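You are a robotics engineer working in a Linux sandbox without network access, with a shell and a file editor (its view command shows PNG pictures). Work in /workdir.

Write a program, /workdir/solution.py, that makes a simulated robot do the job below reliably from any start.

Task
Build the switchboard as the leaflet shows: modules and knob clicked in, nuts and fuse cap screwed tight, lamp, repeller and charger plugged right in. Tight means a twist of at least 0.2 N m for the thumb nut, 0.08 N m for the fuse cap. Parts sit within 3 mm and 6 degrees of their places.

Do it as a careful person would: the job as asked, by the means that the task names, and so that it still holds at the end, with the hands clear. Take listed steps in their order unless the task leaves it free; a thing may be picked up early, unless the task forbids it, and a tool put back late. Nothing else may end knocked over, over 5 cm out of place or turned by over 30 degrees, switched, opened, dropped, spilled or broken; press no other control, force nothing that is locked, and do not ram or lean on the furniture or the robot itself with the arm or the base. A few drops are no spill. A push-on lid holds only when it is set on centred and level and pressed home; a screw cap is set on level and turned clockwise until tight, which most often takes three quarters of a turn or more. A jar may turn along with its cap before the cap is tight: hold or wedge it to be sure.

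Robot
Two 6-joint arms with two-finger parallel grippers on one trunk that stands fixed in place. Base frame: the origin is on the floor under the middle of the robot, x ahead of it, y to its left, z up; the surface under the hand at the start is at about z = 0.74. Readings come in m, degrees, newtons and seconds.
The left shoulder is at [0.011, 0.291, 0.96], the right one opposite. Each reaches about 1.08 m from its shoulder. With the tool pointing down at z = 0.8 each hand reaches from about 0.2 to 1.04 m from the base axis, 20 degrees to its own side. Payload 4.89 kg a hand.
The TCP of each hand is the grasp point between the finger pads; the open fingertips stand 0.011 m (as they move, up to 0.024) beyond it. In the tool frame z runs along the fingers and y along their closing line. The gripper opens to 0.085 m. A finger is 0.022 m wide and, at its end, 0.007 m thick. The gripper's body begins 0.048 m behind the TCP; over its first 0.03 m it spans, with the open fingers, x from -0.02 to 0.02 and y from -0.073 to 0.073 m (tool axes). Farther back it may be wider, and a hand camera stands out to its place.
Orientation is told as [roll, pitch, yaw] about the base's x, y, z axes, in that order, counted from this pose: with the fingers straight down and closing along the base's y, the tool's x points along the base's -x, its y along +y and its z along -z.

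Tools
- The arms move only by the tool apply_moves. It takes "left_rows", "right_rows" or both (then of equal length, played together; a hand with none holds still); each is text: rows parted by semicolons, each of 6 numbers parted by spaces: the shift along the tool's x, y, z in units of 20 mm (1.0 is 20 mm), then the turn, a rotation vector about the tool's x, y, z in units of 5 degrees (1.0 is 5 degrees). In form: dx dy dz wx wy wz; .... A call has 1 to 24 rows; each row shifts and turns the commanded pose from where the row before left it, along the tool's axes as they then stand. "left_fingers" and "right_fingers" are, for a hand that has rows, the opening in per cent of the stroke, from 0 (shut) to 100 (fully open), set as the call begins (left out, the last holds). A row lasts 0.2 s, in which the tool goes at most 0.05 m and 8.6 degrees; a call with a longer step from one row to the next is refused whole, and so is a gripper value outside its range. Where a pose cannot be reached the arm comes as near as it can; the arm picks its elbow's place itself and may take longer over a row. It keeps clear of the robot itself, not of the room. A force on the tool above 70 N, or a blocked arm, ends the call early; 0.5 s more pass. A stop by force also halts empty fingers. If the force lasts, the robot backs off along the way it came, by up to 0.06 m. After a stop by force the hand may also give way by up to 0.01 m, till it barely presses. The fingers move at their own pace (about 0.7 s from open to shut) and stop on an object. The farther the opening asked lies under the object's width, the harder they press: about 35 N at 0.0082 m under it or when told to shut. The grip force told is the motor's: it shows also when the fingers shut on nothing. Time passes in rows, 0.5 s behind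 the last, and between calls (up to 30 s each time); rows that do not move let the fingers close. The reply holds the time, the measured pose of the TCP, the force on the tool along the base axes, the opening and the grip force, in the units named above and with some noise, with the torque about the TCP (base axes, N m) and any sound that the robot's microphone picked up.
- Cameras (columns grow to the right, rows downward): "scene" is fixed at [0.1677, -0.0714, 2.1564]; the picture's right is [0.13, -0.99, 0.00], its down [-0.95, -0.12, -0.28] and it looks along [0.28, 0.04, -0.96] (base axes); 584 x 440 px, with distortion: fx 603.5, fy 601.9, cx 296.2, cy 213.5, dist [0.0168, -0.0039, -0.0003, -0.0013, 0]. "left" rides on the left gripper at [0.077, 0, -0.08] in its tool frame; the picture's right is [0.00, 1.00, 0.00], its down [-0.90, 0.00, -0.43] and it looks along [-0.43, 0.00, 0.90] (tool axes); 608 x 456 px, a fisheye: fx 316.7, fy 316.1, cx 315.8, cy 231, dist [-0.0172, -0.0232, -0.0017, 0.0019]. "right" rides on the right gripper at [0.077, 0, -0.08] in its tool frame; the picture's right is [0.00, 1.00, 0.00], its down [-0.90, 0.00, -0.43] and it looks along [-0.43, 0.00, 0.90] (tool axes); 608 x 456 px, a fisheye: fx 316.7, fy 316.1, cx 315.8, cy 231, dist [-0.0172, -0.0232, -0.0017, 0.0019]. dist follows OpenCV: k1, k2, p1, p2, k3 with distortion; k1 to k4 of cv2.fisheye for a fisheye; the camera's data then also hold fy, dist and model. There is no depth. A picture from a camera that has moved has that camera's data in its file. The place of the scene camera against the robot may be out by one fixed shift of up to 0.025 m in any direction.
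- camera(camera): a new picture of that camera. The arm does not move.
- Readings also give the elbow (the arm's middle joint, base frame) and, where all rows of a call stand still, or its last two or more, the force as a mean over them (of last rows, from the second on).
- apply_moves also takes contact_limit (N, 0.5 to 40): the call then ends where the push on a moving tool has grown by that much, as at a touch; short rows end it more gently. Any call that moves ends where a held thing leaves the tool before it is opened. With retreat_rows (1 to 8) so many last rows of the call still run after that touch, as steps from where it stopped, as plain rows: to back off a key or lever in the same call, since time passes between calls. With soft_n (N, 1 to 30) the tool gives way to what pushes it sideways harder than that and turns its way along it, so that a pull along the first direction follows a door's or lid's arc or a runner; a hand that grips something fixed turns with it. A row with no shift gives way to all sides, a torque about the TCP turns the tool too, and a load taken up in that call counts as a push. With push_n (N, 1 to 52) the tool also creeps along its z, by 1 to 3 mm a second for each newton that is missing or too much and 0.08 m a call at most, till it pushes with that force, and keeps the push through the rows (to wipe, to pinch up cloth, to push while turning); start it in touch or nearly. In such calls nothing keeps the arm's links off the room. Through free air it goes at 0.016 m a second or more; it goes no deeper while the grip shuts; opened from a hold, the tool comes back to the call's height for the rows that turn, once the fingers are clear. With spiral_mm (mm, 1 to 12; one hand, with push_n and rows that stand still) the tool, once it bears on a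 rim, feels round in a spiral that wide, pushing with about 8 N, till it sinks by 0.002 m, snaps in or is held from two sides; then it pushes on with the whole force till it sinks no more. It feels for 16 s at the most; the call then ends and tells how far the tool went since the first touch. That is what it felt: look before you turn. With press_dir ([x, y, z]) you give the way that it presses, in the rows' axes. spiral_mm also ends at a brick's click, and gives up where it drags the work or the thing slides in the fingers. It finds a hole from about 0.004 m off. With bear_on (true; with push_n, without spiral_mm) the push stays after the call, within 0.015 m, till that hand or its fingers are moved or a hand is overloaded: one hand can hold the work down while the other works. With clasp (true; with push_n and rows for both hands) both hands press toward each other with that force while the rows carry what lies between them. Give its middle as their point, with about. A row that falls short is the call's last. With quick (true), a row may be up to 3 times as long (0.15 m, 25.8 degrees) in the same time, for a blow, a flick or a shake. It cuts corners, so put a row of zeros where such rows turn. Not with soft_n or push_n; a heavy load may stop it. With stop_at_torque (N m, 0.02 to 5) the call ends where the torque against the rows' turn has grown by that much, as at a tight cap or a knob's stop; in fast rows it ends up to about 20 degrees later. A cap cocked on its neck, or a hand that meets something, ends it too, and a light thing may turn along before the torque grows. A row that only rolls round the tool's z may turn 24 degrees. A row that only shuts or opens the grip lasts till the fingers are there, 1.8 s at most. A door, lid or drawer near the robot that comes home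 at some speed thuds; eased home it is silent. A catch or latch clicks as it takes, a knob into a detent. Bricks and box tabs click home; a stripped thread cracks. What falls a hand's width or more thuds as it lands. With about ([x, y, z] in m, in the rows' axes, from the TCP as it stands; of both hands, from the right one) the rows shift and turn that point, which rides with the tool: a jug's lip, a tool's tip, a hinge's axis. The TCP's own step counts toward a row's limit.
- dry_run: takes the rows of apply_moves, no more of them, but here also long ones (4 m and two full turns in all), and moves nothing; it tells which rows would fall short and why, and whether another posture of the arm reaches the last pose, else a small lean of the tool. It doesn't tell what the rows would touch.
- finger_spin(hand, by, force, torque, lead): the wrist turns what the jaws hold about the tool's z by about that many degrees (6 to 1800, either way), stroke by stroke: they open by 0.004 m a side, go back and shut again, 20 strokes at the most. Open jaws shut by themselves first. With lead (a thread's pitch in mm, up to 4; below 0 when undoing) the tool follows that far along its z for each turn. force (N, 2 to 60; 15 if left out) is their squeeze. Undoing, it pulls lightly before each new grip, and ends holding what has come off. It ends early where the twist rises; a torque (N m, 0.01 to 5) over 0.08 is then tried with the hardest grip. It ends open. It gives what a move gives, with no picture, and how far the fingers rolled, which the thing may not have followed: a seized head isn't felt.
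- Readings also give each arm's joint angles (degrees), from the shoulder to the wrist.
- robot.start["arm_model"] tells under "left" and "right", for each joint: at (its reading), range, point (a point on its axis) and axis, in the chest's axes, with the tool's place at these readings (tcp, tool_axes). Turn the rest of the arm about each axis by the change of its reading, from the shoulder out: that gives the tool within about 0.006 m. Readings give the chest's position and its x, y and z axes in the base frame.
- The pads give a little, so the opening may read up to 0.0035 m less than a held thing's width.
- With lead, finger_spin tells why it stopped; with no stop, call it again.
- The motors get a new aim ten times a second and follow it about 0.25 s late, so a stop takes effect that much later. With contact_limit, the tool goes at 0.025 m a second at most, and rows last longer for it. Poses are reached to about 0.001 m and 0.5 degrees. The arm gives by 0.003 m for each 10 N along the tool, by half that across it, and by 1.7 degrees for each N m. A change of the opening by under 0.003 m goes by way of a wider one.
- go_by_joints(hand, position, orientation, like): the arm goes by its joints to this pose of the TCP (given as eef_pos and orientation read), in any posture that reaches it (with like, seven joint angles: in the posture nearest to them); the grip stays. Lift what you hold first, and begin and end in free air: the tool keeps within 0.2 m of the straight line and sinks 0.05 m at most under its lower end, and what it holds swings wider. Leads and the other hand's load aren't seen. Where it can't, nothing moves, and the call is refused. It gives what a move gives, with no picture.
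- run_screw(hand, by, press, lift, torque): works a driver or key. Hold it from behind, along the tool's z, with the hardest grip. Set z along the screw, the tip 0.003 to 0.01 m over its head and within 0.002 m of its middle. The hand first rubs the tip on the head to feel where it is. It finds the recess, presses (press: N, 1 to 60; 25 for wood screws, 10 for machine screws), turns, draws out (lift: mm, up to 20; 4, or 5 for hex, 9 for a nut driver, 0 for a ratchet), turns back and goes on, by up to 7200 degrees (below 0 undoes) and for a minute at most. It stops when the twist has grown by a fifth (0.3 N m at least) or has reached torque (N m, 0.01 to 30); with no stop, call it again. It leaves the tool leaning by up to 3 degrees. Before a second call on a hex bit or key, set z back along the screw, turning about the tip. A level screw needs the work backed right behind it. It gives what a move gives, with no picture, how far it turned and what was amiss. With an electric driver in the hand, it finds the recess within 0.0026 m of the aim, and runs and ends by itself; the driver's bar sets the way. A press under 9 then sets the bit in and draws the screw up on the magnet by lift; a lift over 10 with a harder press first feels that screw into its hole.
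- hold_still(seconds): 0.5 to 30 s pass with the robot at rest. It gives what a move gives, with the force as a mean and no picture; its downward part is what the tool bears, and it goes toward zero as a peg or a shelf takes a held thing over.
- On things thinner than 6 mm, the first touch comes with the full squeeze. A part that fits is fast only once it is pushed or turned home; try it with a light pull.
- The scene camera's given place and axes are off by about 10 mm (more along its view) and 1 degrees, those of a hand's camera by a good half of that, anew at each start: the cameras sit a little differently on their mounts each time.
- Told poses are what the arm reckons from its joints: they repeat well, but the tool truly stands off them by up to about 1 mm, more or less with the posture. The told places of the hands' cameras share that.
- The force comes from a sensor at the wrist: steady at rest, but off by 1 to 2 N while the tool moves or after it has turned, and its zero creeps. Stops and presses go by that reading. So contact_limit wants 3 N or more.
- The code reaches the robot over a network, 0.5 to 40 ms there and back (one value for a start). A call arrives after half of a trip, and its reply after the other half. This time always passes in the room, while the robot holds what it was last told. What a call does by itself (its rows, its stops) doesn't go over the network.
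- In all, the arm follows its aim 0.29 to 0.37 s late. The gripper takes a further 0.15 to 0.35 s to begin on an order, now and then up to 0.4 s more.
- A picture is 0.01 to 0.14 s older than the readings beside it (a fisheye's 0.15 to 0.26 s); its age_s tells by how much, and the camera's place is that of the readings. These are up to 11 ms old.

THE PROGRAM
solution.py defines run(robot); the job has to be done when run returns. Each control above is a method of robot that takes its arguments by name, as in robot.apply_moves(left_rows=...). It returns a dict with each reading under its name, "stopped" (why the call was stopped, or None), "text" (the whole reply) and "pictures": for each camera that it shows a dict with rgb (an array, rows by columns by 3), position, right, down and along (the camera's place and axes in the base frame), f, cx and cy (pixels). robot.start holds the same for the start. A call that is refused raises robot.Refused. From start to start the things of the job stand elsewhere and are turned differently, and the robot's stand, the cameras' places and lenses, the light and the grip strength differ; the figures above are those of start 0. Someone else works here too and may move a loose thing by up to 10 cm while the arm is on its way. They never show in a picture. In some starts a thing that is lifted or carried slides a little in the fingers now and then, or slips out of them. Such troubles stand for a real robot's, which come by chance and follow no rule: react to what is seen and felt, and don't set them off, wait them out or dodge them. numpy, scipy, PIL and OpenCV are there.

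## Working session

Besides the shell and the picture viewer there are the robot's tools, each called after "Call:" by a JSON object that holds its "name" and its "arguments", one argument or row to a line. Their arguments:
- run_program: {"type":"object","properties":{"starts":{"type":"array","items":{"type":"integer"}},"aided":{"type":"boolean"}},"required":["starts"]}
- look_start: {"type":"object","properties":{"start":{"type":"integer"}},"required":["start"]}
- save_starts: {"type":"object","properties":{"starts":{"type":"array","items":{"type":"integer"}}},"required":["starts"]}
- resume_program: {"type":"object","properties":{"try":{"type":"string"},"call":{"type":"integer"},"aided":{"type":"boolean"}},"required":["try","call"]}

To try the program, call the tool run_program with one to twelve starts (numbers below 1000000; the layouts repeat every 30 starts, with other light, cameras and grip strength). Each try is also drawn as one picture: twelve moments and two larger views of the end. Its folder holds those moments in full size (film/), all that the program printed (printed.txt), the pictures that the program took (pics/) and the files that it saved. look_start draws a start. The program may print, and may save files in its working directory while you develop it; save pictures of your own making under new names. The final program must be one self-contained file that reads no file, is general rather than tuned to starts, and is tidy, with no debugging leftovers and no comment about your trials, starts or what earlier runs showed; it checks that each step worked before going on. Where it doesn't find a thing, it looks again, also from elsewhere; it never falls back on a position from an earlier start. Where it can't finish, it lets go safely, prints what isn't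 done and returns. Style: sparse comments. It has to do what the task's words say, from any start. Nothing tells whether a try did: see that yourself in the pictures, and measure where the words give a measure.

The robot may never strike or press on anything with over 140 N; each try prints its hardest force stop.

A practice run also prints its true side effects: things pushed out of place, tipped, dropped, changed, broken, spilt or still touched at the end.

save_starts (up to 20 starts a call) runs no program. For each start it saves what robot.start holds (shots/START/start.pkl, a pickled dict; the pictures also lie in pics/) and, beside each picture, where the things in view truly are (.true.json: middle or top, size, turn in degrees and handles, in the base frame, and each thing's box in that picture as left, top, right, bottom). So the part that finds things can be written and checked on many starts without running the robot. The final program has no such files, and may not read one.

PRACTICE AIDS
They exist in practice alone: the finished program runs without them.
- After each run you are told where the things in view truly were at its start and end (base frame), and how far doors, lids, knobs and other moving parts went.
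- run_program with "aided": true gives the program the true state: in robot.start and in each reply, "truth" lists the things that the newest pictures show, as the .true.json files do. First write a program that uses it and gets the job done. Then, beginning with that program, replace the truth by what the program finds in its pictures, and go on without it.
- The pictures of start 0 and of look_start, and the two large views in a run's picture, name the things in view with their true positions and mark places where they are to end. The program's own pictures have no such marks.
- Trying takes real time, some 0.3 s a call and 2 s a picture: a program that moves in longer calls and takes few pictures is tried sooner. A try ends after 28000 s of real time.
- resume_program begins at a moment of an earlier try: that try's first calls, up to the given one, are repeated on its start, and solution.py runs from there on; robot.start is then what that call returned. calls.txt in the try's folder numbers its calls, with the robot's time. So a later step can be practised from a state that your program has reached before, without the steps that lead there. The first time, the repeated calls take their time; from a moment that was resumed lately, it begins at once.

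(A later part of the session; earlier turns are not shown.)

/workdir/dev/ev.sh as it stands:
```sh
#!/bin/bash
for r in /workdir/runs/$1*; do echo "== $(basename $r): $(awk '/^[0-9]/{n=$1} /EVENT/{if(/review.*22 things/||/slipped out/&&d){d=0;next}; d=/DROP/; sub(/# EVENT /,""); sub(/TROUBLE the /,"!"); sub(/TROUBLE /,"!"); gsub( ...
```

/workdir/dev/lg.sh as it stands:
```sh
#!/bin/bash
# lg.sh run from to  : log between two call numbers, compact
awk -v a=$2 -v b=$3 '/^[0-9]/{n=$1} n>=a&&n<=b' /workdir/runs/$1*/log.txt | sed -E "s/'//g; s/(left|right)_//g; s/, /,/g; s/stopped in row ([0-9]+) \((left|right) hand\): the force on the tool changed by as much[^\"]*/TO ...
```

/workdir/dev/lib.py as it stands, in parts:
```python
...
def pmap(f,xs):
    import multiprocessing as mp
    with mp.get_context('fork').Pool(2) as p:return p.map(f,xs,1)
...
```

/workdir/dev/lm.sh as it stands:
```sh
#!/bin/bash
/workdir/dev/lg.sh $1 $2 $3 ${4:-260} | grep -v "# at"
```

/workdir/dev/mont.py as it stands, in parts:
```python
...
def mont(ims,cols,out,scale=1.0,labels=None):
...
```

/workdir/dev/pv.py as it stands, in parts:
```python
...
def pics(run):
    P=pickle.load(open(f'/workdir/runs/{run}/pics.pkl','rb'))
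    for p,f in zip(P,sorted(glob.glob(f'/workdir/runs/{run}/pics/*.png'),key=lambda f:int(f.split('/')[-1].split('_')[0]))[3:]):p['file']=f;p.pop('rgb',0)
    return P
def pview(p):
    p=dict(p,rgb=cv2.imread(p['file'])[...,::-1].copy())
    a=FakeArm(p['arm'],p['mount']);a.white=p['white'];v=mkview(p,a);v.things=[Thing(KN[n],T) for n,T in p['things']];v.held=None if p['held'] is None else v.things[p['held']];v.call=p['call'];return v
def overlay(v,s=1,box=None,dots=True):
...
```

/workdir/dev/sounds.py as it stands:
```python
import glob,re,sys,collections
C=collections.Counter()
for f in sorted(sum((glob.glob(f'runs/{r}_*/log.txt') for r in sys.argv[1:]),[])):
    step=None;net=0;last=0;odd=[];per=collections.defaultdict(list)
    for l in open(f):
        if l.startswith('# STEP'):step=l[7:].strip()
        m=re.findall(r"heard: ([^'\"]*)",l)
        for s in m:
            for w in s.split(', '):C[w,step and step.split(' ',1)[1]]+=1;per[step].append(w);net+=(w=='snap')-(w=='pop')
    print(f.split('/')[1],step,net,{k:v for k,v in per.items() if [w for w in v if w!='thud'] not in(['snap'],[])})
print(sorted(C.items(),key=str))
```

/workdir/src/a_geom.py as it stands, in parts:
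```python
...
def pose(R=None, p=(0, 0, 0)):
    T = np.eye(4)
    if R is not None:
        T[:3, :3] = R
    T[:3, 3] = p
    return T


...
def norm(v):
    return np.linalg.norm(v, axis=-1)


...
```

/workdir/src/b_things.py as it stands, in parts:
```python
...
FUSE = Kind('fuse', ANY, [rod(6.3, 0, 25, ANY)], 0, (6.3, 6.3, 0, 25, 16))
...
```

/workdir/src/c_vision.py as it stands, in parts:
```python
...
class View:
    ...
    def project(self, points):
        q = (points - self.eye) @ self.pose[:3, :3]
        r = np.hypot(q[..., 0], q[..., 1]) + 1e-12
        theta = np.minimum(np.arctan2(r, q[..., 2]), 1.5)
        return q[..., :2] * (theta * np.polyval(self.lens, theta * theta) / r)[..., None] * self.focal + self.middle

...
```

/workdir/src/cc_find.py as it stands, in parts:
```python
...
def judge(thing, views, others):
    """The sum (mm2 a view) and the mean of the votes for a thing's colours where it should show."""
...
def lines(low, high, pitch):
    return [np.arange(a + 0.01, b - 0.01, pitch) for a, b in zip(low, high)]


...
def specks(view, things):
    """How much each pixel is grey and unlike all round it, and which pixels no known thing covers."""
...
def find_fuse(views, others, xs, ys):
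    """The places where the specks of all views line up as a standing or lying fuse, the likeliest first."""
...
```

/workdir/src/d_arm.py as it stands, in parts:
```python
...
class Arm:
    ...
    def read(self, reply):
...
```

Call:
{"name": "run_program", "arguments": {
  "starts": [33,34,36,73,76,77,80,83],
  "aided": true
}}

```text
start 33: the program ran to its end; ended at 1683 s after 652 calls; force stops 0; side effects: none; picture: runs/032_start33/film.png
truly, at the start (base frame, m): surface box middle [0.458, -0.094, 0.777], turned -8.0 degrees; module grid middle [0.479, 0.22, 0.755], turned 8.0 degrees; cover plate middle [0.803, 0.286, 0.759], turned -172.0 degrees; cartridge fuse middle [0.535, -0.534, 0.752], turned 173.0 degrees; socket module middle [0.688, -0.27, 0.764], turned -90.0 degrees; switch module middle [0.603, -0.255, 0.766], turned -90.0 degrees; switch module middle [0.603, -0.299, 0.766], turned -90.0 degrees; socket module middle [0.703, -0.336, 0.764], turned 89.0 degrees; fuse module middle [0.603, -0.343, 0.77], turned -90.0 degrees; pilot module middle [0.603, -0.387, 0.765], turned -90.0 degrees; dimmer module middle [0.565, -0.458, 0.771], turned -149.0 degrees; switch module middle [0.604, -0.533, 0.758], turned -83.0 degrees; socket module middle [0.688, -0.42, 0.764], turned -90.0 degrees; thumb nut middle [0.431, -0.253, 0.747], turned 62.0 degrees; thumb nut middle [0.519, -0.344, 0.755], turned -19.0 degrees; fuse cap middle [0.486, -0.459, 0.76], turned -3.0 degrees
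truly, at the end (base frame, m): surface box middle [0.458, -0.094, 0.777], turned -8.0 degrees; module grid middle [0.458, -0.094, 0.792], turned -8.0 degrees; cover plate middle [0.458, -0.094, 0.81], turned 172.0 degrees; cartridge fuse middle [0.394, -0.119, 0.822], turned -126.0 degrees; socket module middle [0.415, -0.055, 0.794], turned -8.0 degrees; switch module middle [0.475, -0.063, 0.795], turned 173.0 degrees; switch module middle [0.451, -0.059, 0.795], turned -8.0 degrees; socket module middle [0.51, -0.068, 0.794], turned 172.0 degrees; fuse module middle [0.394, -0.119, 0.799], turned -7.0 degrees; pilot module middle [0.418, -0.122, 0.794], turned -8.0 degrees; dimmer module middle [0.442, -0.125, 0.8], turned 172.0 degrees; switch module middle [0.466, -0.128, 0.795], turned -7.0 degrees; socket module middle [0.501, -0.134, 0.794], turned -8.0 degrees; thumb nut middle [0.547, -0.107, 0.812], turned -12.0 degrees; thumb nut middle [0.369, -0.082, 0.812], turned 16.0 degrees; fuse cap middle [0.394, -0.119, 0.827], turned 88.0 degrees
All parts are fitted.
calls 652 pics 154 real 2736 cpu 78 15 events MB 418

start 34: the program ran to its end; ended at 1779 s after 695 calls; force stops 0; side effects: none; picture: runs/032_start34/film.png
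truly, at the start (base frame, m): surface box middle [0.604, 0.047, 0.777], turned -25.0 degrees; module grid middle [0.464, 0.428, 0.752], turned -95.0 degrees; cover plate middle [0.714, 0.348, 0.772], turned -95.0 degrees; cartridge fuse middle [0.495, -0.457, 0.752], turned -77.0 degrees; socket module middle [0.688, -0.17, 0.764], turned -90.0 degrees; switch module middle [0.603, -0.155, 0.766], turned -90.0 degrees; switch module middle [0.603, -0.199, 0.766], turned -90.0 degrees; socket module middle [0.688, -0.245, 0.764], turned -90.0 degrees; fuse module middle [0.603, -0.243, 0.77], turned -90.0 degrees; pilot module middle [0.603, -0.287, 0.765], turned -90.0 degrees; dimmer module middle [0.603, -0.331, 0.771], turned -90.0 degrees; switch module middle [0.638, -0.438, 0.751], turned 142.0 degrees; socket module middle [0.67, -0.316, 0.764], turned 180.0 degrees; thumb nut middle [0.502, -0.187, 0.755], turned -135.0 degrees; thumb nut middle [0.415, -0.158, 0.747], turned 168.0 degrees; fuse cap middle [0.523, -0.315, 0.76], turned -90.0 degrees
truly, at the end (base frame, m): surface box middle [0.602, 0.047, 0.777], turned -24.0 degrees; module grid middle [0.603, 0.046, 0.792], turned -24.0 degrees; cover plate middle [0.603, 0.046, 0.81], turned 156.0 degrees; cartridge fuse middle [0.534, 0.04, 0.822], turned 13.0 degrees; socket module middle [0.572, 0.096, 0.794], turned -24.0 degrees; switch module middle [0.627, 0.071, 0.795], turned 156.0 degrees; switch module middle [0.605, 0.081, 0.795], turned 155.0 degrees; socket module middle [0.66, 0.056, 0.794], turned -24.0 degrees; fuse module middle [0.534, 0.04, 0.799], turned 156.0 degrees; pilot module middle [0.556, 0.031, 0.794], turned 156.0 degrees; dimmer module middle [0.578, 0.021, 0.8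], turned -24.0 degrees; switch module middle [0.6, 0.011, 0.795], turned 156.0 degrees; socket module middle [0.633, -0.004, 0.794], turned 156.0 degrees; thumb nut middle [0.685, 0.01, 0.812], turned 168.0 degrees; thumb nut middle [0.52, 0.083, 0.812], turned 117.0 degrees; fuse cap middle [0.534, 0.04, 0.827], turned -60.0 degrees
All parts are fitted.
calls 695 pics 161 real 2951 cpu 83 18 events MB 420

start 36: the program ran to its end; ended at 1585 s after 595 calls; force stops 0; side effects: none; picture: runs/032_start36/film.png
truly, at the start (base frame, m): surface box middle [0.452, -0.012, 0.777], turned -141.0 degrees; module grid middle [0.44, 0.284, 0.753], turned -136.0 degrees; cover plate middle [0.705, 0.392, 0.759], turned 13.0 degrees; cartridge fuse middle [0.44, -0.509, 0.752], turned -166.0 degrees; socket module middle [0.688, -0.22, 0.764], turned -90.0 degrees; switch module middle [0.603, -0.205, 0.766], turned -90.0 degrees; switch module middle [0.603, -0.249, 0.766], turned -90.0 degrees; socket module middle [0.709, -0.289, 0.764], turned -15.0 degrees; fuse module middle [0.617, -0.293, 0.77], turned -70.0 degrees; pilot module middle [0.603, -0.337, 0.765], turned -90.0 degrees; dimmer module middle [0.603, -0.381, 0.771], turned -90.0 degrees; switch module middle [0.603, -0.425, 0.766], turned -90.0 degrees; socket module middle [0.688, -0.37, 0.764], turned -90.0 degrees; thumb nut middle [0.443, -0.201, 0.747], turned 68.0 degrees; thumb nut middle [0.536, -0.278, 0.755], turned -86.0 degrees; fuse cap middle [0.521, -0.332, 0.76], turned 128.0 degrees
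truly, at the end (base frame, m): surface box middle [0.451, -0.012, 0.777], turned -141.0 degrees; module grid middle [0.451, -0.013, 0.792], turned -141.0 degrees; cover plate middle [0.451, -0.012, 0.81], turned 39.0 degrees; socket module middle [0.509, -0.008, 0.794], turned -141.0 degrees; switch module middle [0.481, -0.03, 0.795], turned -141.0 degrees; switch module middle [0.463, -0.046, 0.796], turned -141.0 degrees; socket module middle [0.434, -0.068, 0.794], turned 39.0 degrees; fuse module middle [0.477, 0.051, 0.8], turned 39.0 degrees; pilot module middle [0.458, 0.036, 0.794], turned 38.0 degrees; dimmer module middle [0.439, 0.021, 0.8], turned 39.0 degrees; switch module middle [0.421, 0.006, 0.795], turned 39.0 degrees; socket module middle [0.393, -0.017, 0.794], turned 39.0 degrees; thumb nut middle [0.381, -0.068, 0.812], turned 45.0 degrees; thumb nut middle [0.521, 0.044, 0.812], turned -136.0 degrees; fuse cap middle [0.477, 0.051, 0.827], turned -143.0 degrees; dimmer knob middle [0.439, 0.021, 0.821], turned 54.0 degrees
All parts are fitted.
calls 595 pics 158 real 2560 cpu 72 4 events MB 419

start 73: the program ran to its end; ended at 1701 s after 638 calls; force stops 0; side effects: none; picture: runs/032_start73/film.png
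truly, at the start (base frame, m): surface box middle [0.46, 0.077, 0.777], turned -1.0 degrees; module grid middle [0.48, 0.344, 0.756], turned -162.0 degrees; cover plate middle [0.719, 0.349, 0.772], turned -93.0 degrees; cartridge fuse middle [0.477, -0.443, 0.752], turned -154.0 degrees; socket module middle [0.688, -0.17, 0.764], turned -90.0 degrees; switch module middle [0.549, -0.12, 0.765], turned 167.0 degrees; switch module middle [0.603, -0.199, 0.766], turned -90.0 degrees; socket module middle [0.688, -0.245, 0.764], turned -90.0 degrees; fuse module middle [0.603, -0.243, 0.77], turned -90.0 degrees; pilot module middle [0.603, -0.287, 0.765], turned -90.0 degrees; dimmer module middle [0.61, -0.351, 0.771], turned -84.0 degrees; switch module middle [0.607, -0.43, 0.758], turned -93.0 degrees; socket module middle [0.688, -0.32, 0.764], turned -90.0 degrees; thumb nut middle [0.412, -0.237, 0.747], turned 132.0 degrees; thumb nut middle [0.523, -0.225, 0.755], turned -90.0 degrees; fuse cap middle [0.387, -0.181, 0.752], turned -19.0 degrees
truly, at the end (base frame, m): surface box middle [0.46, 0.075, 0.777], turned -2.0 degrees; module grid middle [0.46, 0.075, 0.792], turned -2.0 degrees; cover plate middle [0.46, 0.075, 0.81], turned 178.0 degrees; cartridge fuse middle [0.399, 0.044, 0.823], turned -59.0 degrees; socket module middle [0.414, 0.11, 0.794], turned -2.0 degrees; switch module middle [0.474, 0.108, 0.795], turned 177.0 degrees; switch module middle [0.471, 0.042, 0.795], turned 177.0 degrees; socket module middle [0.509, 0.106, 0.794], turned -2.0 degrees; fuse module middle [0.399, 0.044, 0.8], turned 179.0 degrees; pilot module middle [0.423, 0.044, 0.794], turned 178.0 degrees; dimmer module middle [0.447, 0.043, 0.8], turned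 -2.0 degrees; switch module middle [0.45, 0.109, 0.795], turned 177.0 degrees; socket module middle [0.507, 0.04, 0.794], turned -2.0 degrees; thumb nut middle [0.55, 0.072, 0.812], turned 45.0 degrees; thumb nut middle [0.37, 0.078, 0.812], turned -24.0 degrees; fuse cap middle [0.399, 0.044, 0.827], turned -47.0 degrees
All parts are fitted.
calls 638 pics 164 real 2860 cpu 80 7 events MB 413

start 76: the program ran to its end; ended at 1855 s after 702 calls; force stops 0; side effects: none; picture: runs/032_start76/film.png
truly, at the start (base frame, m): surface box middle [0.665, -0.047, 0.777], turned -84.0 degrees; module grid middle [0.44, 0.31, 0.752], turned 100.0 degrees; cover plate middle [0.785, 0.266, 0.758], turned -177.0 degrees; cartridge fuse middle [0.481, -0.564, 0.752], turned 177.0 degrees; socket module middle [0.688, -0.27, 0.764], turned -90.0 degrees; switch module middle [0.601, -0.235, 0.766], turned 111.0 degrees; switch module middle [0.575, -0.302, 0.766], turned -86.0 degrees; socket module middle [0.688, -0.345, 0.764], turned -90.0 degrees; fuse module middle [0.603, -0.343, 0.77], turned -90.0 degrees; pilot module middle [0.603, -0.387, 0.765], turned -90.0 degrees; dimmer module middle [0.603, -0.431, 0.771], turned -90.0 degrees; switch module middle [0.533, -0.557, 0.758], turned 132.0 degrees; socket module middle [0.688, -0.42, 0.764], turned -90.0 degrees; thumb nut middle [0.41, -0.26, 0.747], turned -114.0 degrees; thumb nut middle [0.49, -0.347, 0.755], turned -97.0 degrees; fuse cap middle [0.456, -0.406, 0.751], turned -91.0 degrees
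truly, at the end (base frame, m): surface box middle [0.661, -0.047, 0.777], turned -85.0 degrees; module grid middle [0.661, -0.047, 0.792], turned -85.0 degrees; cover plate middle [0.661, -0.046, 0.81], turned 94.0 degrees; cartridge fuse middle [0.624, 0.01, 0.822], turned -123.0 degrees; socket module middle [0.69, 0.004, 0.794], turned -86.0 degrees; switch module middle [0.63, -0.061, 0.795], turned -85.0 degrees; switch module middle [0.693, -0.032, 0.795], turned 95.0 degrees; socket module middle [0.698, -0.092, 0.794], turned -85.0 degrees; fuse module middle [0.623, 0.01, 0.799], turned 95.0 degrees; pilot module middle [0.625, -0.014, 0.794], turned 95.0 degrees; dimmer module middle [0.627, -0.037, 0.8], turned 94.0 degrees; switch module middle [0.695, -0.056, 0.795], turned -86.0 degrees; socket module middle [0.632, -0.097, 0.794], turned -85.0 degrees; thumb nut middle [0.653, 0.043, 0.812], turned -169.0 degrees; fuse cap middle [0.623, 0.01, 0.827], turned -136.0 degrees; dimmer knob middle [0.627, -0.037, 0.821], turned 95.0 degrees
All parts are fitted.
calls 702 pics 163 real 3071 cpu 76 18 events MB 417

start 77: the program ran to its end; ended at 1698 s after 658 calls; force stops 0; side effects: none; picture: runs/032_start77/film.png
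truly, at the start (base frame, m): surface box middle [0.527, 0.034, 0.777], turned 13.0 degrees; module grid middle [0.541, 0.355, 0.759], turned -102.0 degrees; cover plate middle [0.702, 0.321, 0.772], turned -102.0 degrees; cartridge fuse middle [0.481, -0.408, 0.752], turned -178.0 degrees; socket module middle [0.688, -0.17, 0.764], turned -90.0 degrees; switch module middle [0.603, -0.155, 0.766], turned -90.0 degrees; switch module middle [0.603, -0.199, 0.766], turned -90.0 degrees; socket module middle [0.688, -0.245, 0.764], turned -90.0 degrees; fuse module middle [0.603, -0.243, 0.77], turned -90.0 degrees; pilot module middle [0.603, -0.287, 0.765], turned -90.0 degrees; dimmer module middle [0.551, -0.353, 0.771], turned -51.0 degrees; switch module middle [0.599, -0.427, 0.758], turned 109.0 degrees; socket module middle [0.688, -0.32, 0.764], turned -90.0 degrees; thumb nut middle [0.49, -0.131, 0.755], turned 97.0 degrees; thumb nut middle [0.523, -0.225, 0.755], turned -90.0 degrees; fuse cap middle [0.492, -0.314, 0.76], turned -1.0 degrees
truly, at the end (base frame, m): surface box middle [0.527, 0.034, 0.777], turned 13.0 degrees; module grid middle [0.527, 0.034, 0.792], turned 13.0 degrees; cover plate middle [0.528, 0.034, 0.81], turned -167.0 degrees; socket module middle [0.473, 0.055, 0.794], turned 12.0 degrees; switch module middle [0.532, 0.068, 0.795], turned -167.0 degrees; switch module middle [0.508, 0.064, 0.795], turned -168.0 degrees; socket module middle [0.567, 0.076, 0.794], turned 13.0 degrees; fuse module middle [0.476, -0.012, 0.799], turned -166.0 degrees; pilot module middle [0.499, -0.006, 0.794], turned -167.0 degrees; dimmer module middle [0.522, -0.001, 0.8], turned 13.0 degrees; switch module middle [0.546, 0.004,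 0.795], turned -167.0 degrees; socket module middle [0.581, 0.012, 0.794], turned 12.0 degrees; thumb nut middle [0.615, 0.054, 0.812], turned 26.0 degrees; thumb nut middle [0.44, 0.014, 0.812], turned -144.0 degrees; fuse cap middle [0.476, -0.012, 0.827], turned 30.0 degrees; dimmer knob middle [0.522, -0.001, 0.821], turned -166.0 degrees
All parts are fitted.
calls 658 pics 154 real 2851 cpu 76 15 events MB 415

start 80: the program ran to its end; ended at 1637 s after 622 calls; force stops 0; side effects: none; picture: runs/032_start80/film.png
truly, at the start (base frame, m): surface box middle [0.612, 0.025, 0.777], turned -5.0 degrees; module grid middle [0.492, 0.329, 0.756], turned 10.0 degrees; cover plate middle [0.683, 0.344, 0.772], turned -78.0 degrees; cartridge fuse middle [0.493, -0.371, 0.76], turned 178.0 degrees; socket module middle [0.691, -0.12, 0.762], turned 163.0 degrees; switch module middle [0.58, -0.143, 0.766], turned 113.0 degrees; switch module middle [0.603, -0.199, 0.766], turned -90.0 degrees; socket module middle [0.688, -0.245, 0.764], turned -90.0 degrees; fuse module middle [0.603, -0.243, 0.77], turned -90.0 degrees; pilot module middle [0.603, -0.287, 0.765], turned -90.0 degrees; dimmer module middle [0.603, -0.331, 0.771], turned -90.0 degrees; switch module middle [0.666, -0.481, 0.758], turned 147.0 degrees; socket module middle [0.688, -0.32, 0.764], turned -90.0 degrees; thumb nut middle [0.407, -0.122, 0.747], turned -71.0 degrees; thumb nut middle [0.529, -0.236, 0.755], turned -159.0 degrees; fuse cap middle [0.417, -0.216, 0.752], turned -160.0 degrees
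truly, at the end (base frame, m): surface box middle [0.612, 0.025, 0.777], turned -5.0 degrees; module grid middle [0.612, 0.025, 0.792], turned -5.0 degrees; cover plate middle [0.612, 0.025, 0.81], turned -4.0 degrees; cartridge fuse middle [0.55, -0.003, 0.823], turned 180.0 degrees; socket module middle [0.567, 0.062, 0.794], turned 176.0 degrees; switch module middle [0.603, 0.059, 0.795], turned 176.0 degrees; switch module middle [0.621, -0.009, 0.795], turned 176.0 degrees; socket module middle [0.662, 0.054, 0.794], turned -5.0 degrees; fuse module middle [0.549, -0.003, 0.8], turned 176.0 degrees; pilot module middle [0.573, -0.005, 0.794], turned 175.0 degrees; dimmer module middle [0.597, -0.006, 0.8], turned -5.0 degrees; switch module middle [0.627, 0.058, 0.795], turned 175.0 degrees; socket module middle [0.657, -0.012, 0.794], turned -4.0 degrees; thumb nut middle [0.701, 0.017, 0.812], turned -71.0 degrees; thumb nut middle [0.522, 0.032, 0.812], turned 144.0 degrees; fuse cap middle [0.549, -0.003, 0.827], turned -98.0 degrees
All parts are fitted.
calls 622 pics 164 real 2622 cpu 81 5 events MB 418

start 83: the program ran to its end; ended at 1549 s after 589 calls; force stops 0; side effects: none; picture: runs/032_start83/film.png
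truly, at the start (base frame, m): surface box middle [0.593, 0.029, 0.777], turned 177.0 degrees; module grid middle [0.528, 0.319, 0.756], turned -174.0 degrees; cover plate middle [0.724, 0.331, 0.772], turned -91.0 degrees; cartridge fuse middle [0.492, -0.405, 0.752], turned 171.0 degrees; socket module middle [0.717, -0.117, 0.762], turned 75.0 degrees; switch module middle [0.603, -0.155, 0.766], turned -90.0 degrees; switch module middle [0.603, -0.199, 0.766], turned -90.0 degrees; socket module middle [0.688, -0.245, 0.764], turned -90.0 degrees; fuse module middle [0.603, -0.243, 0.77], turned -90.0 degrees; pilot module middle [0.603, -0.287, 0.765], turned -90.0 degrees; dimmer module middle [0.615, -0.35, 0.771], turned 176.0 degrees; switch module middle [0.555, -0.464, 0.758], turned 173.0 degrees; socket module middle [0.688, -0.32, 0.764], turned -90.0 degrees; thumb nut middle [0.494, -0.162, 0.755], turned 3.0 degrees; thumb nut middle [0.55, -0.229, 0.755], turned 1.0 degrees; fuse cap middle [0.488, -0.302, 0.76], turned -84.0 degrees
truly, at the end (base frame, m): surface box middle [0.59, 0.027, 0.777], turned 176.0 degrees; module grid middle [0.59, 0.026, 0.792], turned 177.0 degrees; cover plate middle [0.59, 0.027, 0.81], turned 176.0 degrees; cartridge fuse middle [0.492, -0.405, 0.752], turned 171.0 degrees; socket module middle [0.636, -0.009, 0.794], turned -3.0 degrees; switch module middle [0.576, -0.006, 0.795], turned 177.0 degrees; switch module middle [0.58, 0.06, 0.795], turned 177.0 degrees; socket module middle [0.54, -0.004, 0.794], turned -4.0 degrees; fuse module middle [0.652, 0.056, 0.799], turned 176.0 degrees; pilot module middle [0.628, 0.057, 0.794], turned 177.0 degrees; dimmer module middle [0.604, 0.059, 0.8], turned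 177.0 degrees; switch module middle [0.6, -0.007, 0.795], turned -4.0 degrees; socket module middle [0.544, 0.062, 0.794], turned -3.0 degrees; thumb nut middle [0.5, 0.033, 0.812], turned 34.0 degrees; thumb nut middle [0.68, 0.021, 0.812], turned -56.0 degrees; fuse cap middle [0.488, -0.302, 0.76], turned -84.0 degrees
thrice
calls 589 pics 198 real 2302 cpu 77 45 events MB 416
```

```bash
cd /workdir; dev/ev.sh 032 1300; python dev/sounds.py 032 | cut -c1-200
```

```text
== 032_start33: 91:prod white socket -> 1; 121:prod red socket -> 2; 151:prod black socket -> 3; 182:prod switch -> 4; 213:prod switch -> 5; 245:prod switch -> 6; 276:prod fuse module -> 7; 307:prod pilot light -> 8; 337:prod dimmer -> 9; 496:prod knob -> 10; 535:prod fuse cap -> 10; 543:detour charger; 585:prod charger -> 11; 616:prod repeller -> 12; 647:prod lamp -> 13; 
== 032_start34: 92:prod white socket -> 1; 123:prod red socket -> 2; 153:prod black socket -> 3; 184:prod switch -> 4; 216:prod switch -> 5; 224:detour switch; 241:detour switch; 282:prod switch -> 6; 313:prod fuse module -> 7; 344:prod pilot light -> 8; 375:prod dimmer -> 9; 425:no entry nut; 540:prod knob -> 10; 578:prod fuse cap -> 10; 586:detour charger; 626:prod charger -> 11; 658:prod repeller -> 12; 690:prod lamp -> 13; 
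== 032_start36: 44:!grid has moved; 51:gone grid; 536:prod charger -> 11; 
== 032_start73: 152:!fingers missed the switch; 159:gone switch; 405:no entry nut; 413:no entry nut; 421:no entry nut; 421:!nut does not go in; 
== 032_start76: 93:prod white socket -> 1; 124:prod red socket -> 2; 155:prod black socket -> 3; 187:prod switch -> 4; 218:prod switch -> 5; 250:prod switch -> 6; 282:prod fuse module -> 7; 314:prod pilot light -> 8; 347:prod dimmer -> 9; 433:no entry nut; 440:no entry nut; 519:prod knob -> 10; 532:detour fuse cap; 554:detour fuse cap; 601:prod fuse cap -> 10; 634:prod charger -> 11; 666:prod repeller -> 12; 697:prod lamp -> 13; 
== 032_start77: 92:prod white socket -> 1; 122:prod red socket -> 2; 154:prod black socket -> 3; 185:prod switch -> 4; 217:prod switch -> 5; 248:prod switch -> 6; 279:prod fuse module -> 7; 311:prod pilot light -> 8; 341:prod dimmer -> 9; 501:prod knob -> 10; 541:prod fuse cap -> 10; 549:detour charger; 590:prod charger -> 11; 621:prod repeller -> 12; 653:prod lamp -> 13; 
== 032_start80: 149:!switch has moved; 156:gone switch; 192:detour switch; 527:detour charger; 
== 032_start83: 143:detour switch; 415:gone fuse; 423:gone fuse; 431:gone fuse; 439:gone fuse; 447:gone fuse; 455:detour fuse FAILS; 459:!fuse cannot be taken; 466:box None; 474:gone fuse; 482:gone fuse; 490:gone fuse; 498:gone fuse; 506:gone fuse; 514:gone fuse; 522:gone fuse; 530:gone fuse; 538:gone fuse; 546:gone fuse; 554:gone fuse; 558:rev 21; 566:gone fuse; 574:gone fuse; 582:gone fuse; 586:!fuse is not to be found; 
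032_start33 18 lamp 13 {}
032_start34 18 lamp 13 {}
032_start36 18 lamp 13 {'16 charger': ['pop', 'snap', 'snap']}
032_start73 18 lamp 13 {}
032_start76 18 lamp 13 {}
032_start77 18 lamp 13 {}
032_start80 18 lamp 13 {}
032_start83 13 fuse 9 {}
[(('pop', 'charger'), 1), (('snap', 'black socket'), 8), (('snap', 'charger'), 8), (('snap', 'dimmer'), 8), (('snap', 'fuse module'), 8), (('snap', 'knob'), 7), (('snap', 'lamp'), 7), (('snap', 'pilot
```

```bash
cd /workdir && grep -E "^# fuse [-0-9]" runs/032_start83/log.txt; dev/lm.sh 032_start83 410 470 170 | grep "^#" | head -40; python dev/pv.py 032_start83 3 7 8 9 10 11 12
```

```text
# fuse 492.0 -405.8 739.9 -0.0 0.1 1.1
# fit sight_box [110,111] -0.2 -0.2 -0.3 0.0 0.0 -0.0 s0.74
# refine study fuse [112,113] 0.1 0.3 0.3 0.9 0.6 0.4 s0.73 l0.34
# EVENT gone fuse
# EVENT review 492.2 -405.6 752.7 -> 22 things
# refine study fuse [116,117] 1.8 -1.1 -0.7 1.8 4.5 0.1 s0.00 l0.03
# EVENT gone fuse
# EVENT review 487.7 -273.2 740.3 -> 22 things
# refine study fuse [120,121] -0.8 -1.5 -0.1 -3.3 -0.6 -0.1 s0.65 l0.02
# EVENT gone fuse
# EVENT review 486.8 -387.4 743.6 -> 22 things
# refine study fuse [124,125] -1.3 0.6 0.2 0.5 0.3 0.8 s0.73 l0.02
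# EVENT gone fuse
# EVENT review 486.1 -211.4 744.3 -> 22 things
# refine study fuse [128,129] -0.3 -0.1 3.9 0.9 1.9 0.1 s0.87 l0.04
# EVENT gone fuse
# EVENT review 486.9 -143.1 742.6 -> 22 things
# refine study fuse [132,133] -0.3 0.0 3.4 -0.4 0.1 0.0 s0.88 l0.60
# study fuse 471.9 25.8 743.7 -93.1 -90.0 0.0
# plan None
# plan None
# plan None
# EVENT detour fuse FAILS
# refine study fuse [134,135] -1.0 0.3 1.8 -0.4 -0.6 -0.1 s0.92 l0.60
# study fuse 472.3 27.6 742.6 -180.0 -90.0 86.4
# plan None
# plan None
# EVENT TROUBLE the fuse cannot be taken
# STEP 13 fuse
# fit sight_box [136,137] 0.0 0.0 0.0 0.0 0.0 0.0 s0.73
# EVENT on box [136,137] None
# EVENT review 590.9 26.4 777.2 -> 22 things
```

View /workdir/view/a.png

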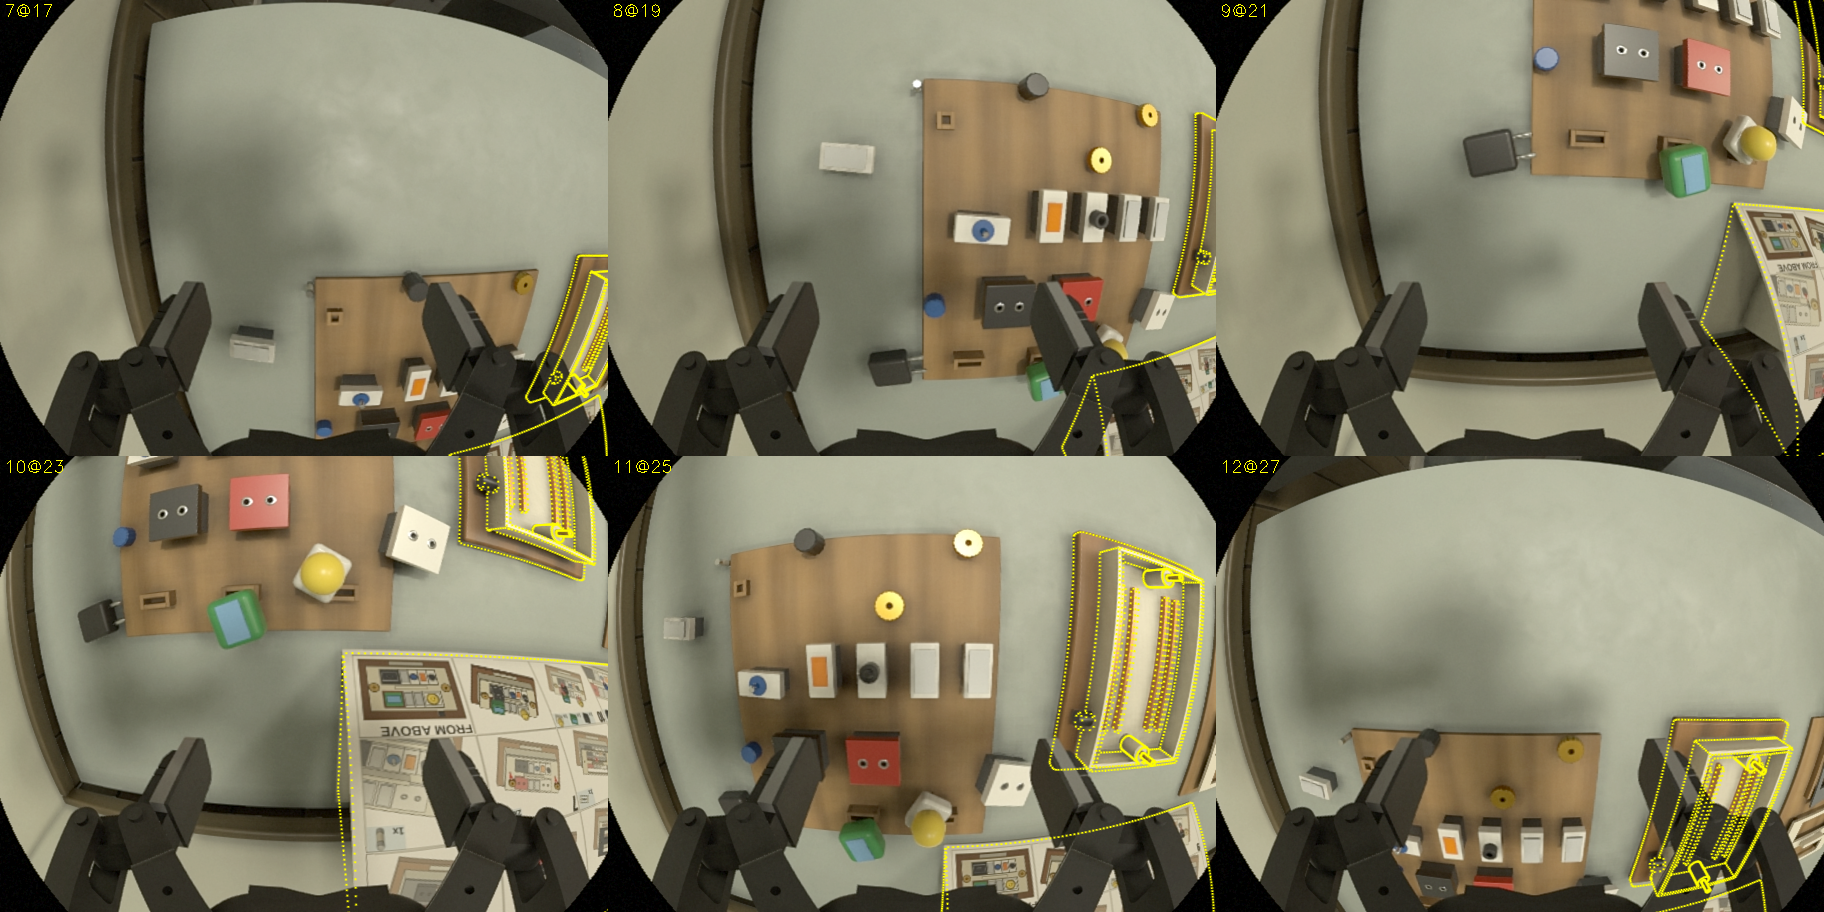

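```bash
cd /workdir && grep -h "refine study fuse \[" runs/0{26,28,29,31}_*/log.txt runs/032_start{33,34,36,73,76,77,80}/log.txt | awk '{print $(NF-1),$NF}' | tr '\n' ';'; echo; grep -h "refine grip fuse \[[0-9]*\]" runs/0{26,28,29,31}_*/log.txt runs/032_start{33,34,36,73,76,77,80}/log.txt | awk '{print $(NF-1),$NF}' | tr '\n' ';'; cat > dev/t11.py <<'E'
from pv import *
P=pics('032_start83');ims=[]
for i in (112,113,114,115):
    v=pview(P[i]);oth=[t for t in v.things if t.kind is not FUSE];u=v.project(np.array([.492,-.405,.752])).astype(int);b=(u[0]-50,u[1]-50,u[0]+50,u[1]+50)
    s,f=specks(v,oth);ims+=[overlay(v,4,b,False),cv2.resize(np.dstack([(s*f)[b[1]:b[3],b[0]:b[2]]*255]*3).astype(np.uint8),(400,400))]
mont(ims,4,'view/a.png',1)
E
python dev/t11.py
```

```text
s0.60 l0.75;s0.76 l0.60;s0.80 l0.75;s0.77 l0.82;s0.76 l0.77;s0.77 l0.49;s0.81 l0.71;s0.79 l0.85;s0.78 l0.84;s0.78 l0.54;s0.75 l0.80;s0.69 l0.63;s0.70 l0.79;s0.85 l0.79;s0.80 l0.60;s0.74 l0.76;s0.73 l0.57;s0.84 l0.83;s0.63 l0.79;s0.73 l0.83;s0.67 l0.83;s0.77 l0.87;s0.73 l0.47;s0.84 l0.71;
s0.78 l0.77;s0.65 l0.73;s0.74 l0.66;s0.81 l0.66;s0.85 l0.62;s0.81 l0.46;s0.72 l0.81;s0.49 l0.74;s0.74 l0.36;s0.77 l0.26;s0.82 l0.75;s0.61 l0.57;s0.82 l0.77;s0.83 l0.61;s0.75 l0.39;s0.81 l0.59;s0.81 l0.80;s0.84 l0.72;s0.80 l0.69;s0.81 l0.68;s0.76 l0.75;s0.84 l0.67;s0.65 l0.39;s0.75 l0.92;
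```

View /workdir/view/a.png

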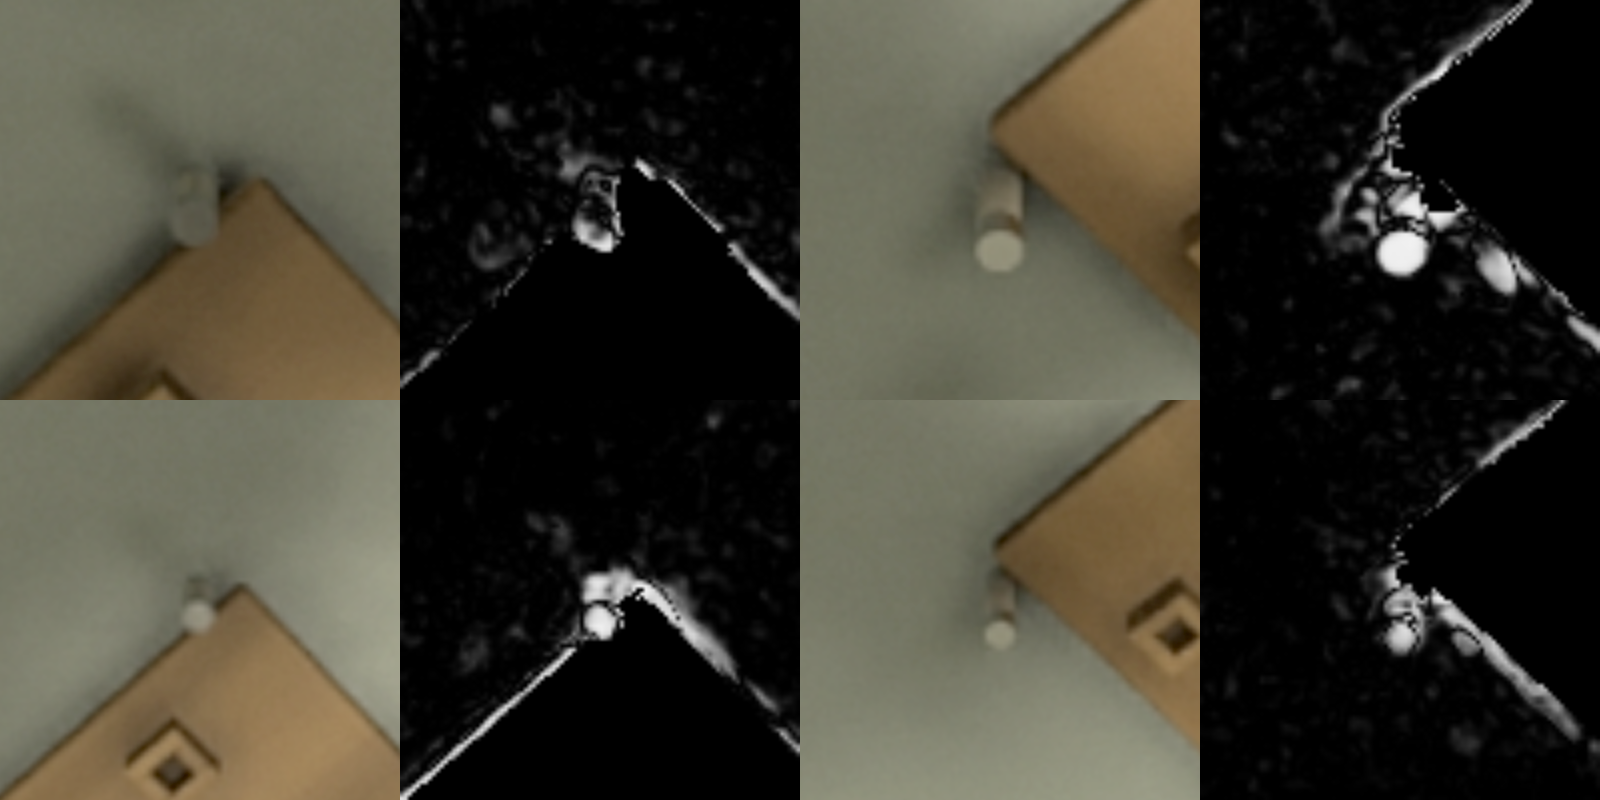

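```bash
cd /workdir && grep -h "refine study fuse \[" runs/032_start83/log.txt runs/030_*/log.txt | awk '{print $(NF-1),$NF}' | tr '\n' ';'; echo; cat > dev/t11.py <<'E'
from pv import *
import re
P=pics('032_start83')
L=open('runs/032_start83/log.txt').read().split('\n')
ids=[int(L[i-1].split('pic ')[1]) for i,l in enumerate(L) if 'EVENT review' in l]
def one(i):
    V=[pview(P[i-1]),pview(P[i])];oth=[t for t in V[1].things if t.kind is not FUSE]
    c=V[0].eye+.29*V[0].pose[:3,2]
    F=find_fuse(V,oth,*lines(np.maximum(c[:2]-.2,(.2,-.57)),c[:2]+.2,.0015))
    return f'{i} '+' | '.join('%s m%.2f s%.2f l%.2f t%d'%('TRUE' if norm(f.centre-(.492,-.405,.752))<.004 else (f.centre*1e3).round().astype(int),f.merit,f.support,judge(f,V,oth)[1],f.tilt) for f in F[:3])
print(*pmap(one,ids),sep='\n')
E
python dev/t11.py; ls dev
```

```text
s0.73 l0.34;s0.00 l0.03;s0.65 l0.02;s0.73 l0.02;s0.87 l0.04;s0.88 l0.60;s0.92 l0.60;s0.57 l0.37;s0.50 l0.41;s0.00 l0.60;s0.55 l0.15;s0.54 l0.10;s0.47 l0.11;s0.51 l0.29;s0.49 l0.23;s0.53 l0.27;s0.49 l0.10;s0.40 l0.06;s0.25 l0.04;s0.36 l0.02;s0.46 l0.02;s0.64 l0.79;s0.80 l0.83;s0.86 l0.87;s0.75 l0.80;s0.82 l0.79;s0.81 l0.76;s0.44 l0.03;s0.55 l0.00;s0.45 l0.08;s0.46 l0.25;s0.45 l0.20;s0.00 l0.00;s0.66 l0.00;s0.76 l0.05;s0.85 l0.00;s0.63 l0.00;s0.00 l0.00;s0.75 l0.00;s0.56 l0.20;s0.93 l0.00;s0.84 l0.88;
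115 TRUE m0.19 s0.84 l0.61 t0 | [ 486 -278  743] m0.12 s0.83 l0.05 t89 | [ 486 -223  743] m0.12 s0.80 l0.05 t90
119 TRUE m0.18 s0.88 l0.54 t0 | [ 487 -143  743] m0.12 s0.92 l0.16 t90 | [ 486 -388  743] m0.11 s0.86 l0.02 t90
123 TRUE m0.18 s0.82 l0.61 t0 | [ 486 -274  743] m0.10 s0.84 l0.04 t90 | [ 487 -260  743] m0.09 s0.82 l0.06 t90
127 [ 486 -274  743] m0.10 s0.79 l0.04 t89 | [ 486 -240  743] m0.09 s0.85 l0.03 t90 | [ 488 -400  759] m0.08 s0.68 l0.42 t0
131 [ 481 -287  742] m0.05 s0.49 l0.16 t90 | [472  35 743] m0.04 s0.97 l0.60 t89 | [ 480 -204  752] m0.02 s0.34 l0.18 t0
139 [493 201 743] m0.14 s0.75 l0.57 t89 | [ 486 -143  743] m0.11 s0.79 l0.04 t90 | [527 201 743] m0.08 s0.70 l0.54 t90
143 [670 194 744] m0.09 s0.59 l0.09 t89 | [493 200 744] m0.08 s0.51 l0.37 t89 | [639 194 744] m0.07 s0.57 l0.11 t89
147 [657 108 743] m0.07 s0.77 l0.60 t89 | [799 206 744] m0.06 s0.52 l0.03 t90 | [609 196 751] m0.05 s0.45 l0.18 t0
151 [543 199 743] m0.10 s0.70 l0.29 t89 | [601 198 744] m0.07 s0.61 l0.31 t90 | [630 196 744] m0.06 s0.61 l0.32 t90
155 [492 200 743] m0.07 s0.54 l0.25 t89 | [534 198 742] m0.07 s0.54 l0.08 t90 | [481 217 740] m0.06 s0.56 l0.34 t89
159 [494 199 742] m0.07 s0.50 l0.11 t89 | [650 194 744] m0.05 s0.55 l0.07 t90 | [488 394 743] m0.04 s0.46 l0.07 t90
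163 [494 200 744] m0.10 s0.55 l0.21 t90 | [657 195 744] m0.10 s0.61 l0.07 t90 | [611 196 744] m0.08 s0.64 l0.11 t90
167 [481 295 743] m0.07 s0.50 l0.08 t89 | [785 193 744] m0.05 s0.48 l0.44 t90 | [479 252 752] m0.05 s0.37 l0.19 t0
171 [599 197 743] m0.12 s0.70 l0.11 t89 | [649 196 743] m0.10 s0.72 l0.17 t89 | [500 471 743] m0.06 s0.60 l0.11 t90
175 [601 197 744] m0.08 s0.58 l0.29 t90 | [799 206 744] m0.06 s0.53 l0.03 t90 | [484 262 744] m0.04 s0.43 l0.03 t90
179 [494 199 745] m0.10 s0.57 l0.14 t90 | [590 196 744] m0.09 s0.65 l0.10 t90 | [646 195 744] m0.06 s0.60 l0.09 t90
183 
185 TRUE m0.17 s0.78 l0.49 t1 | [ 738 -402  761] m0.05 s0.51 l0.27 t0 | [ 479 -283  753] m0.03 s0.42 l0.13 t0
189 TRUE m0.18 s0.79 l0.65 t1 | [ 743 -399  743] m0.13 s0.88 l0.08 t90 | [ 769 -397  742] m0.07 s0.79 l0.08 t89
193 [ 615 -399  742] m0.03 s0.41 l0.13 t89 | [ 807 -285  753] m0.03 s0.33 l0.83 t0 | [ 691 -403  753] m0.03 s0.38 l0.53 t0
197 TRUE m0.21 s0.82 l0.62 t0 | [ 486 -387  744] m0.14 s0.73 l0.09 t90 | [ 486 -277  743] m0.11 s0.78 l0.06 t89
ba.py
base0.py
build.py
cal.pkl
cal.py
close0.pkl
col.npy
col.py
collect.py
common.py
crops.py
d_arm_fraction.txt
dimfit.py
dims.py
dry.py
e0.py
e1.py
e2.py
e3.py
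e4.py
e5.py
e6.py
e7.py
ed.py
ev.sh
falls.py
fit1.py
fit2.py
found.pkl
hand.pkl
hand.py
harness.py
he0.pkl
he1.pkl
he2.pkl
holds.py
holds2.py
lg.sh
lib.py
lm.sh
mont.py
pv.py
raw.py
sounds.py
sv.py
t1.py
t10.py
t11.py
t12.py
t13.py
t14.py
t2.py
t3.py
t4.py
t5.py
t6.py
t7.py
t8.py
t9.py
tfall.py
tfind.py
vis0.py
```

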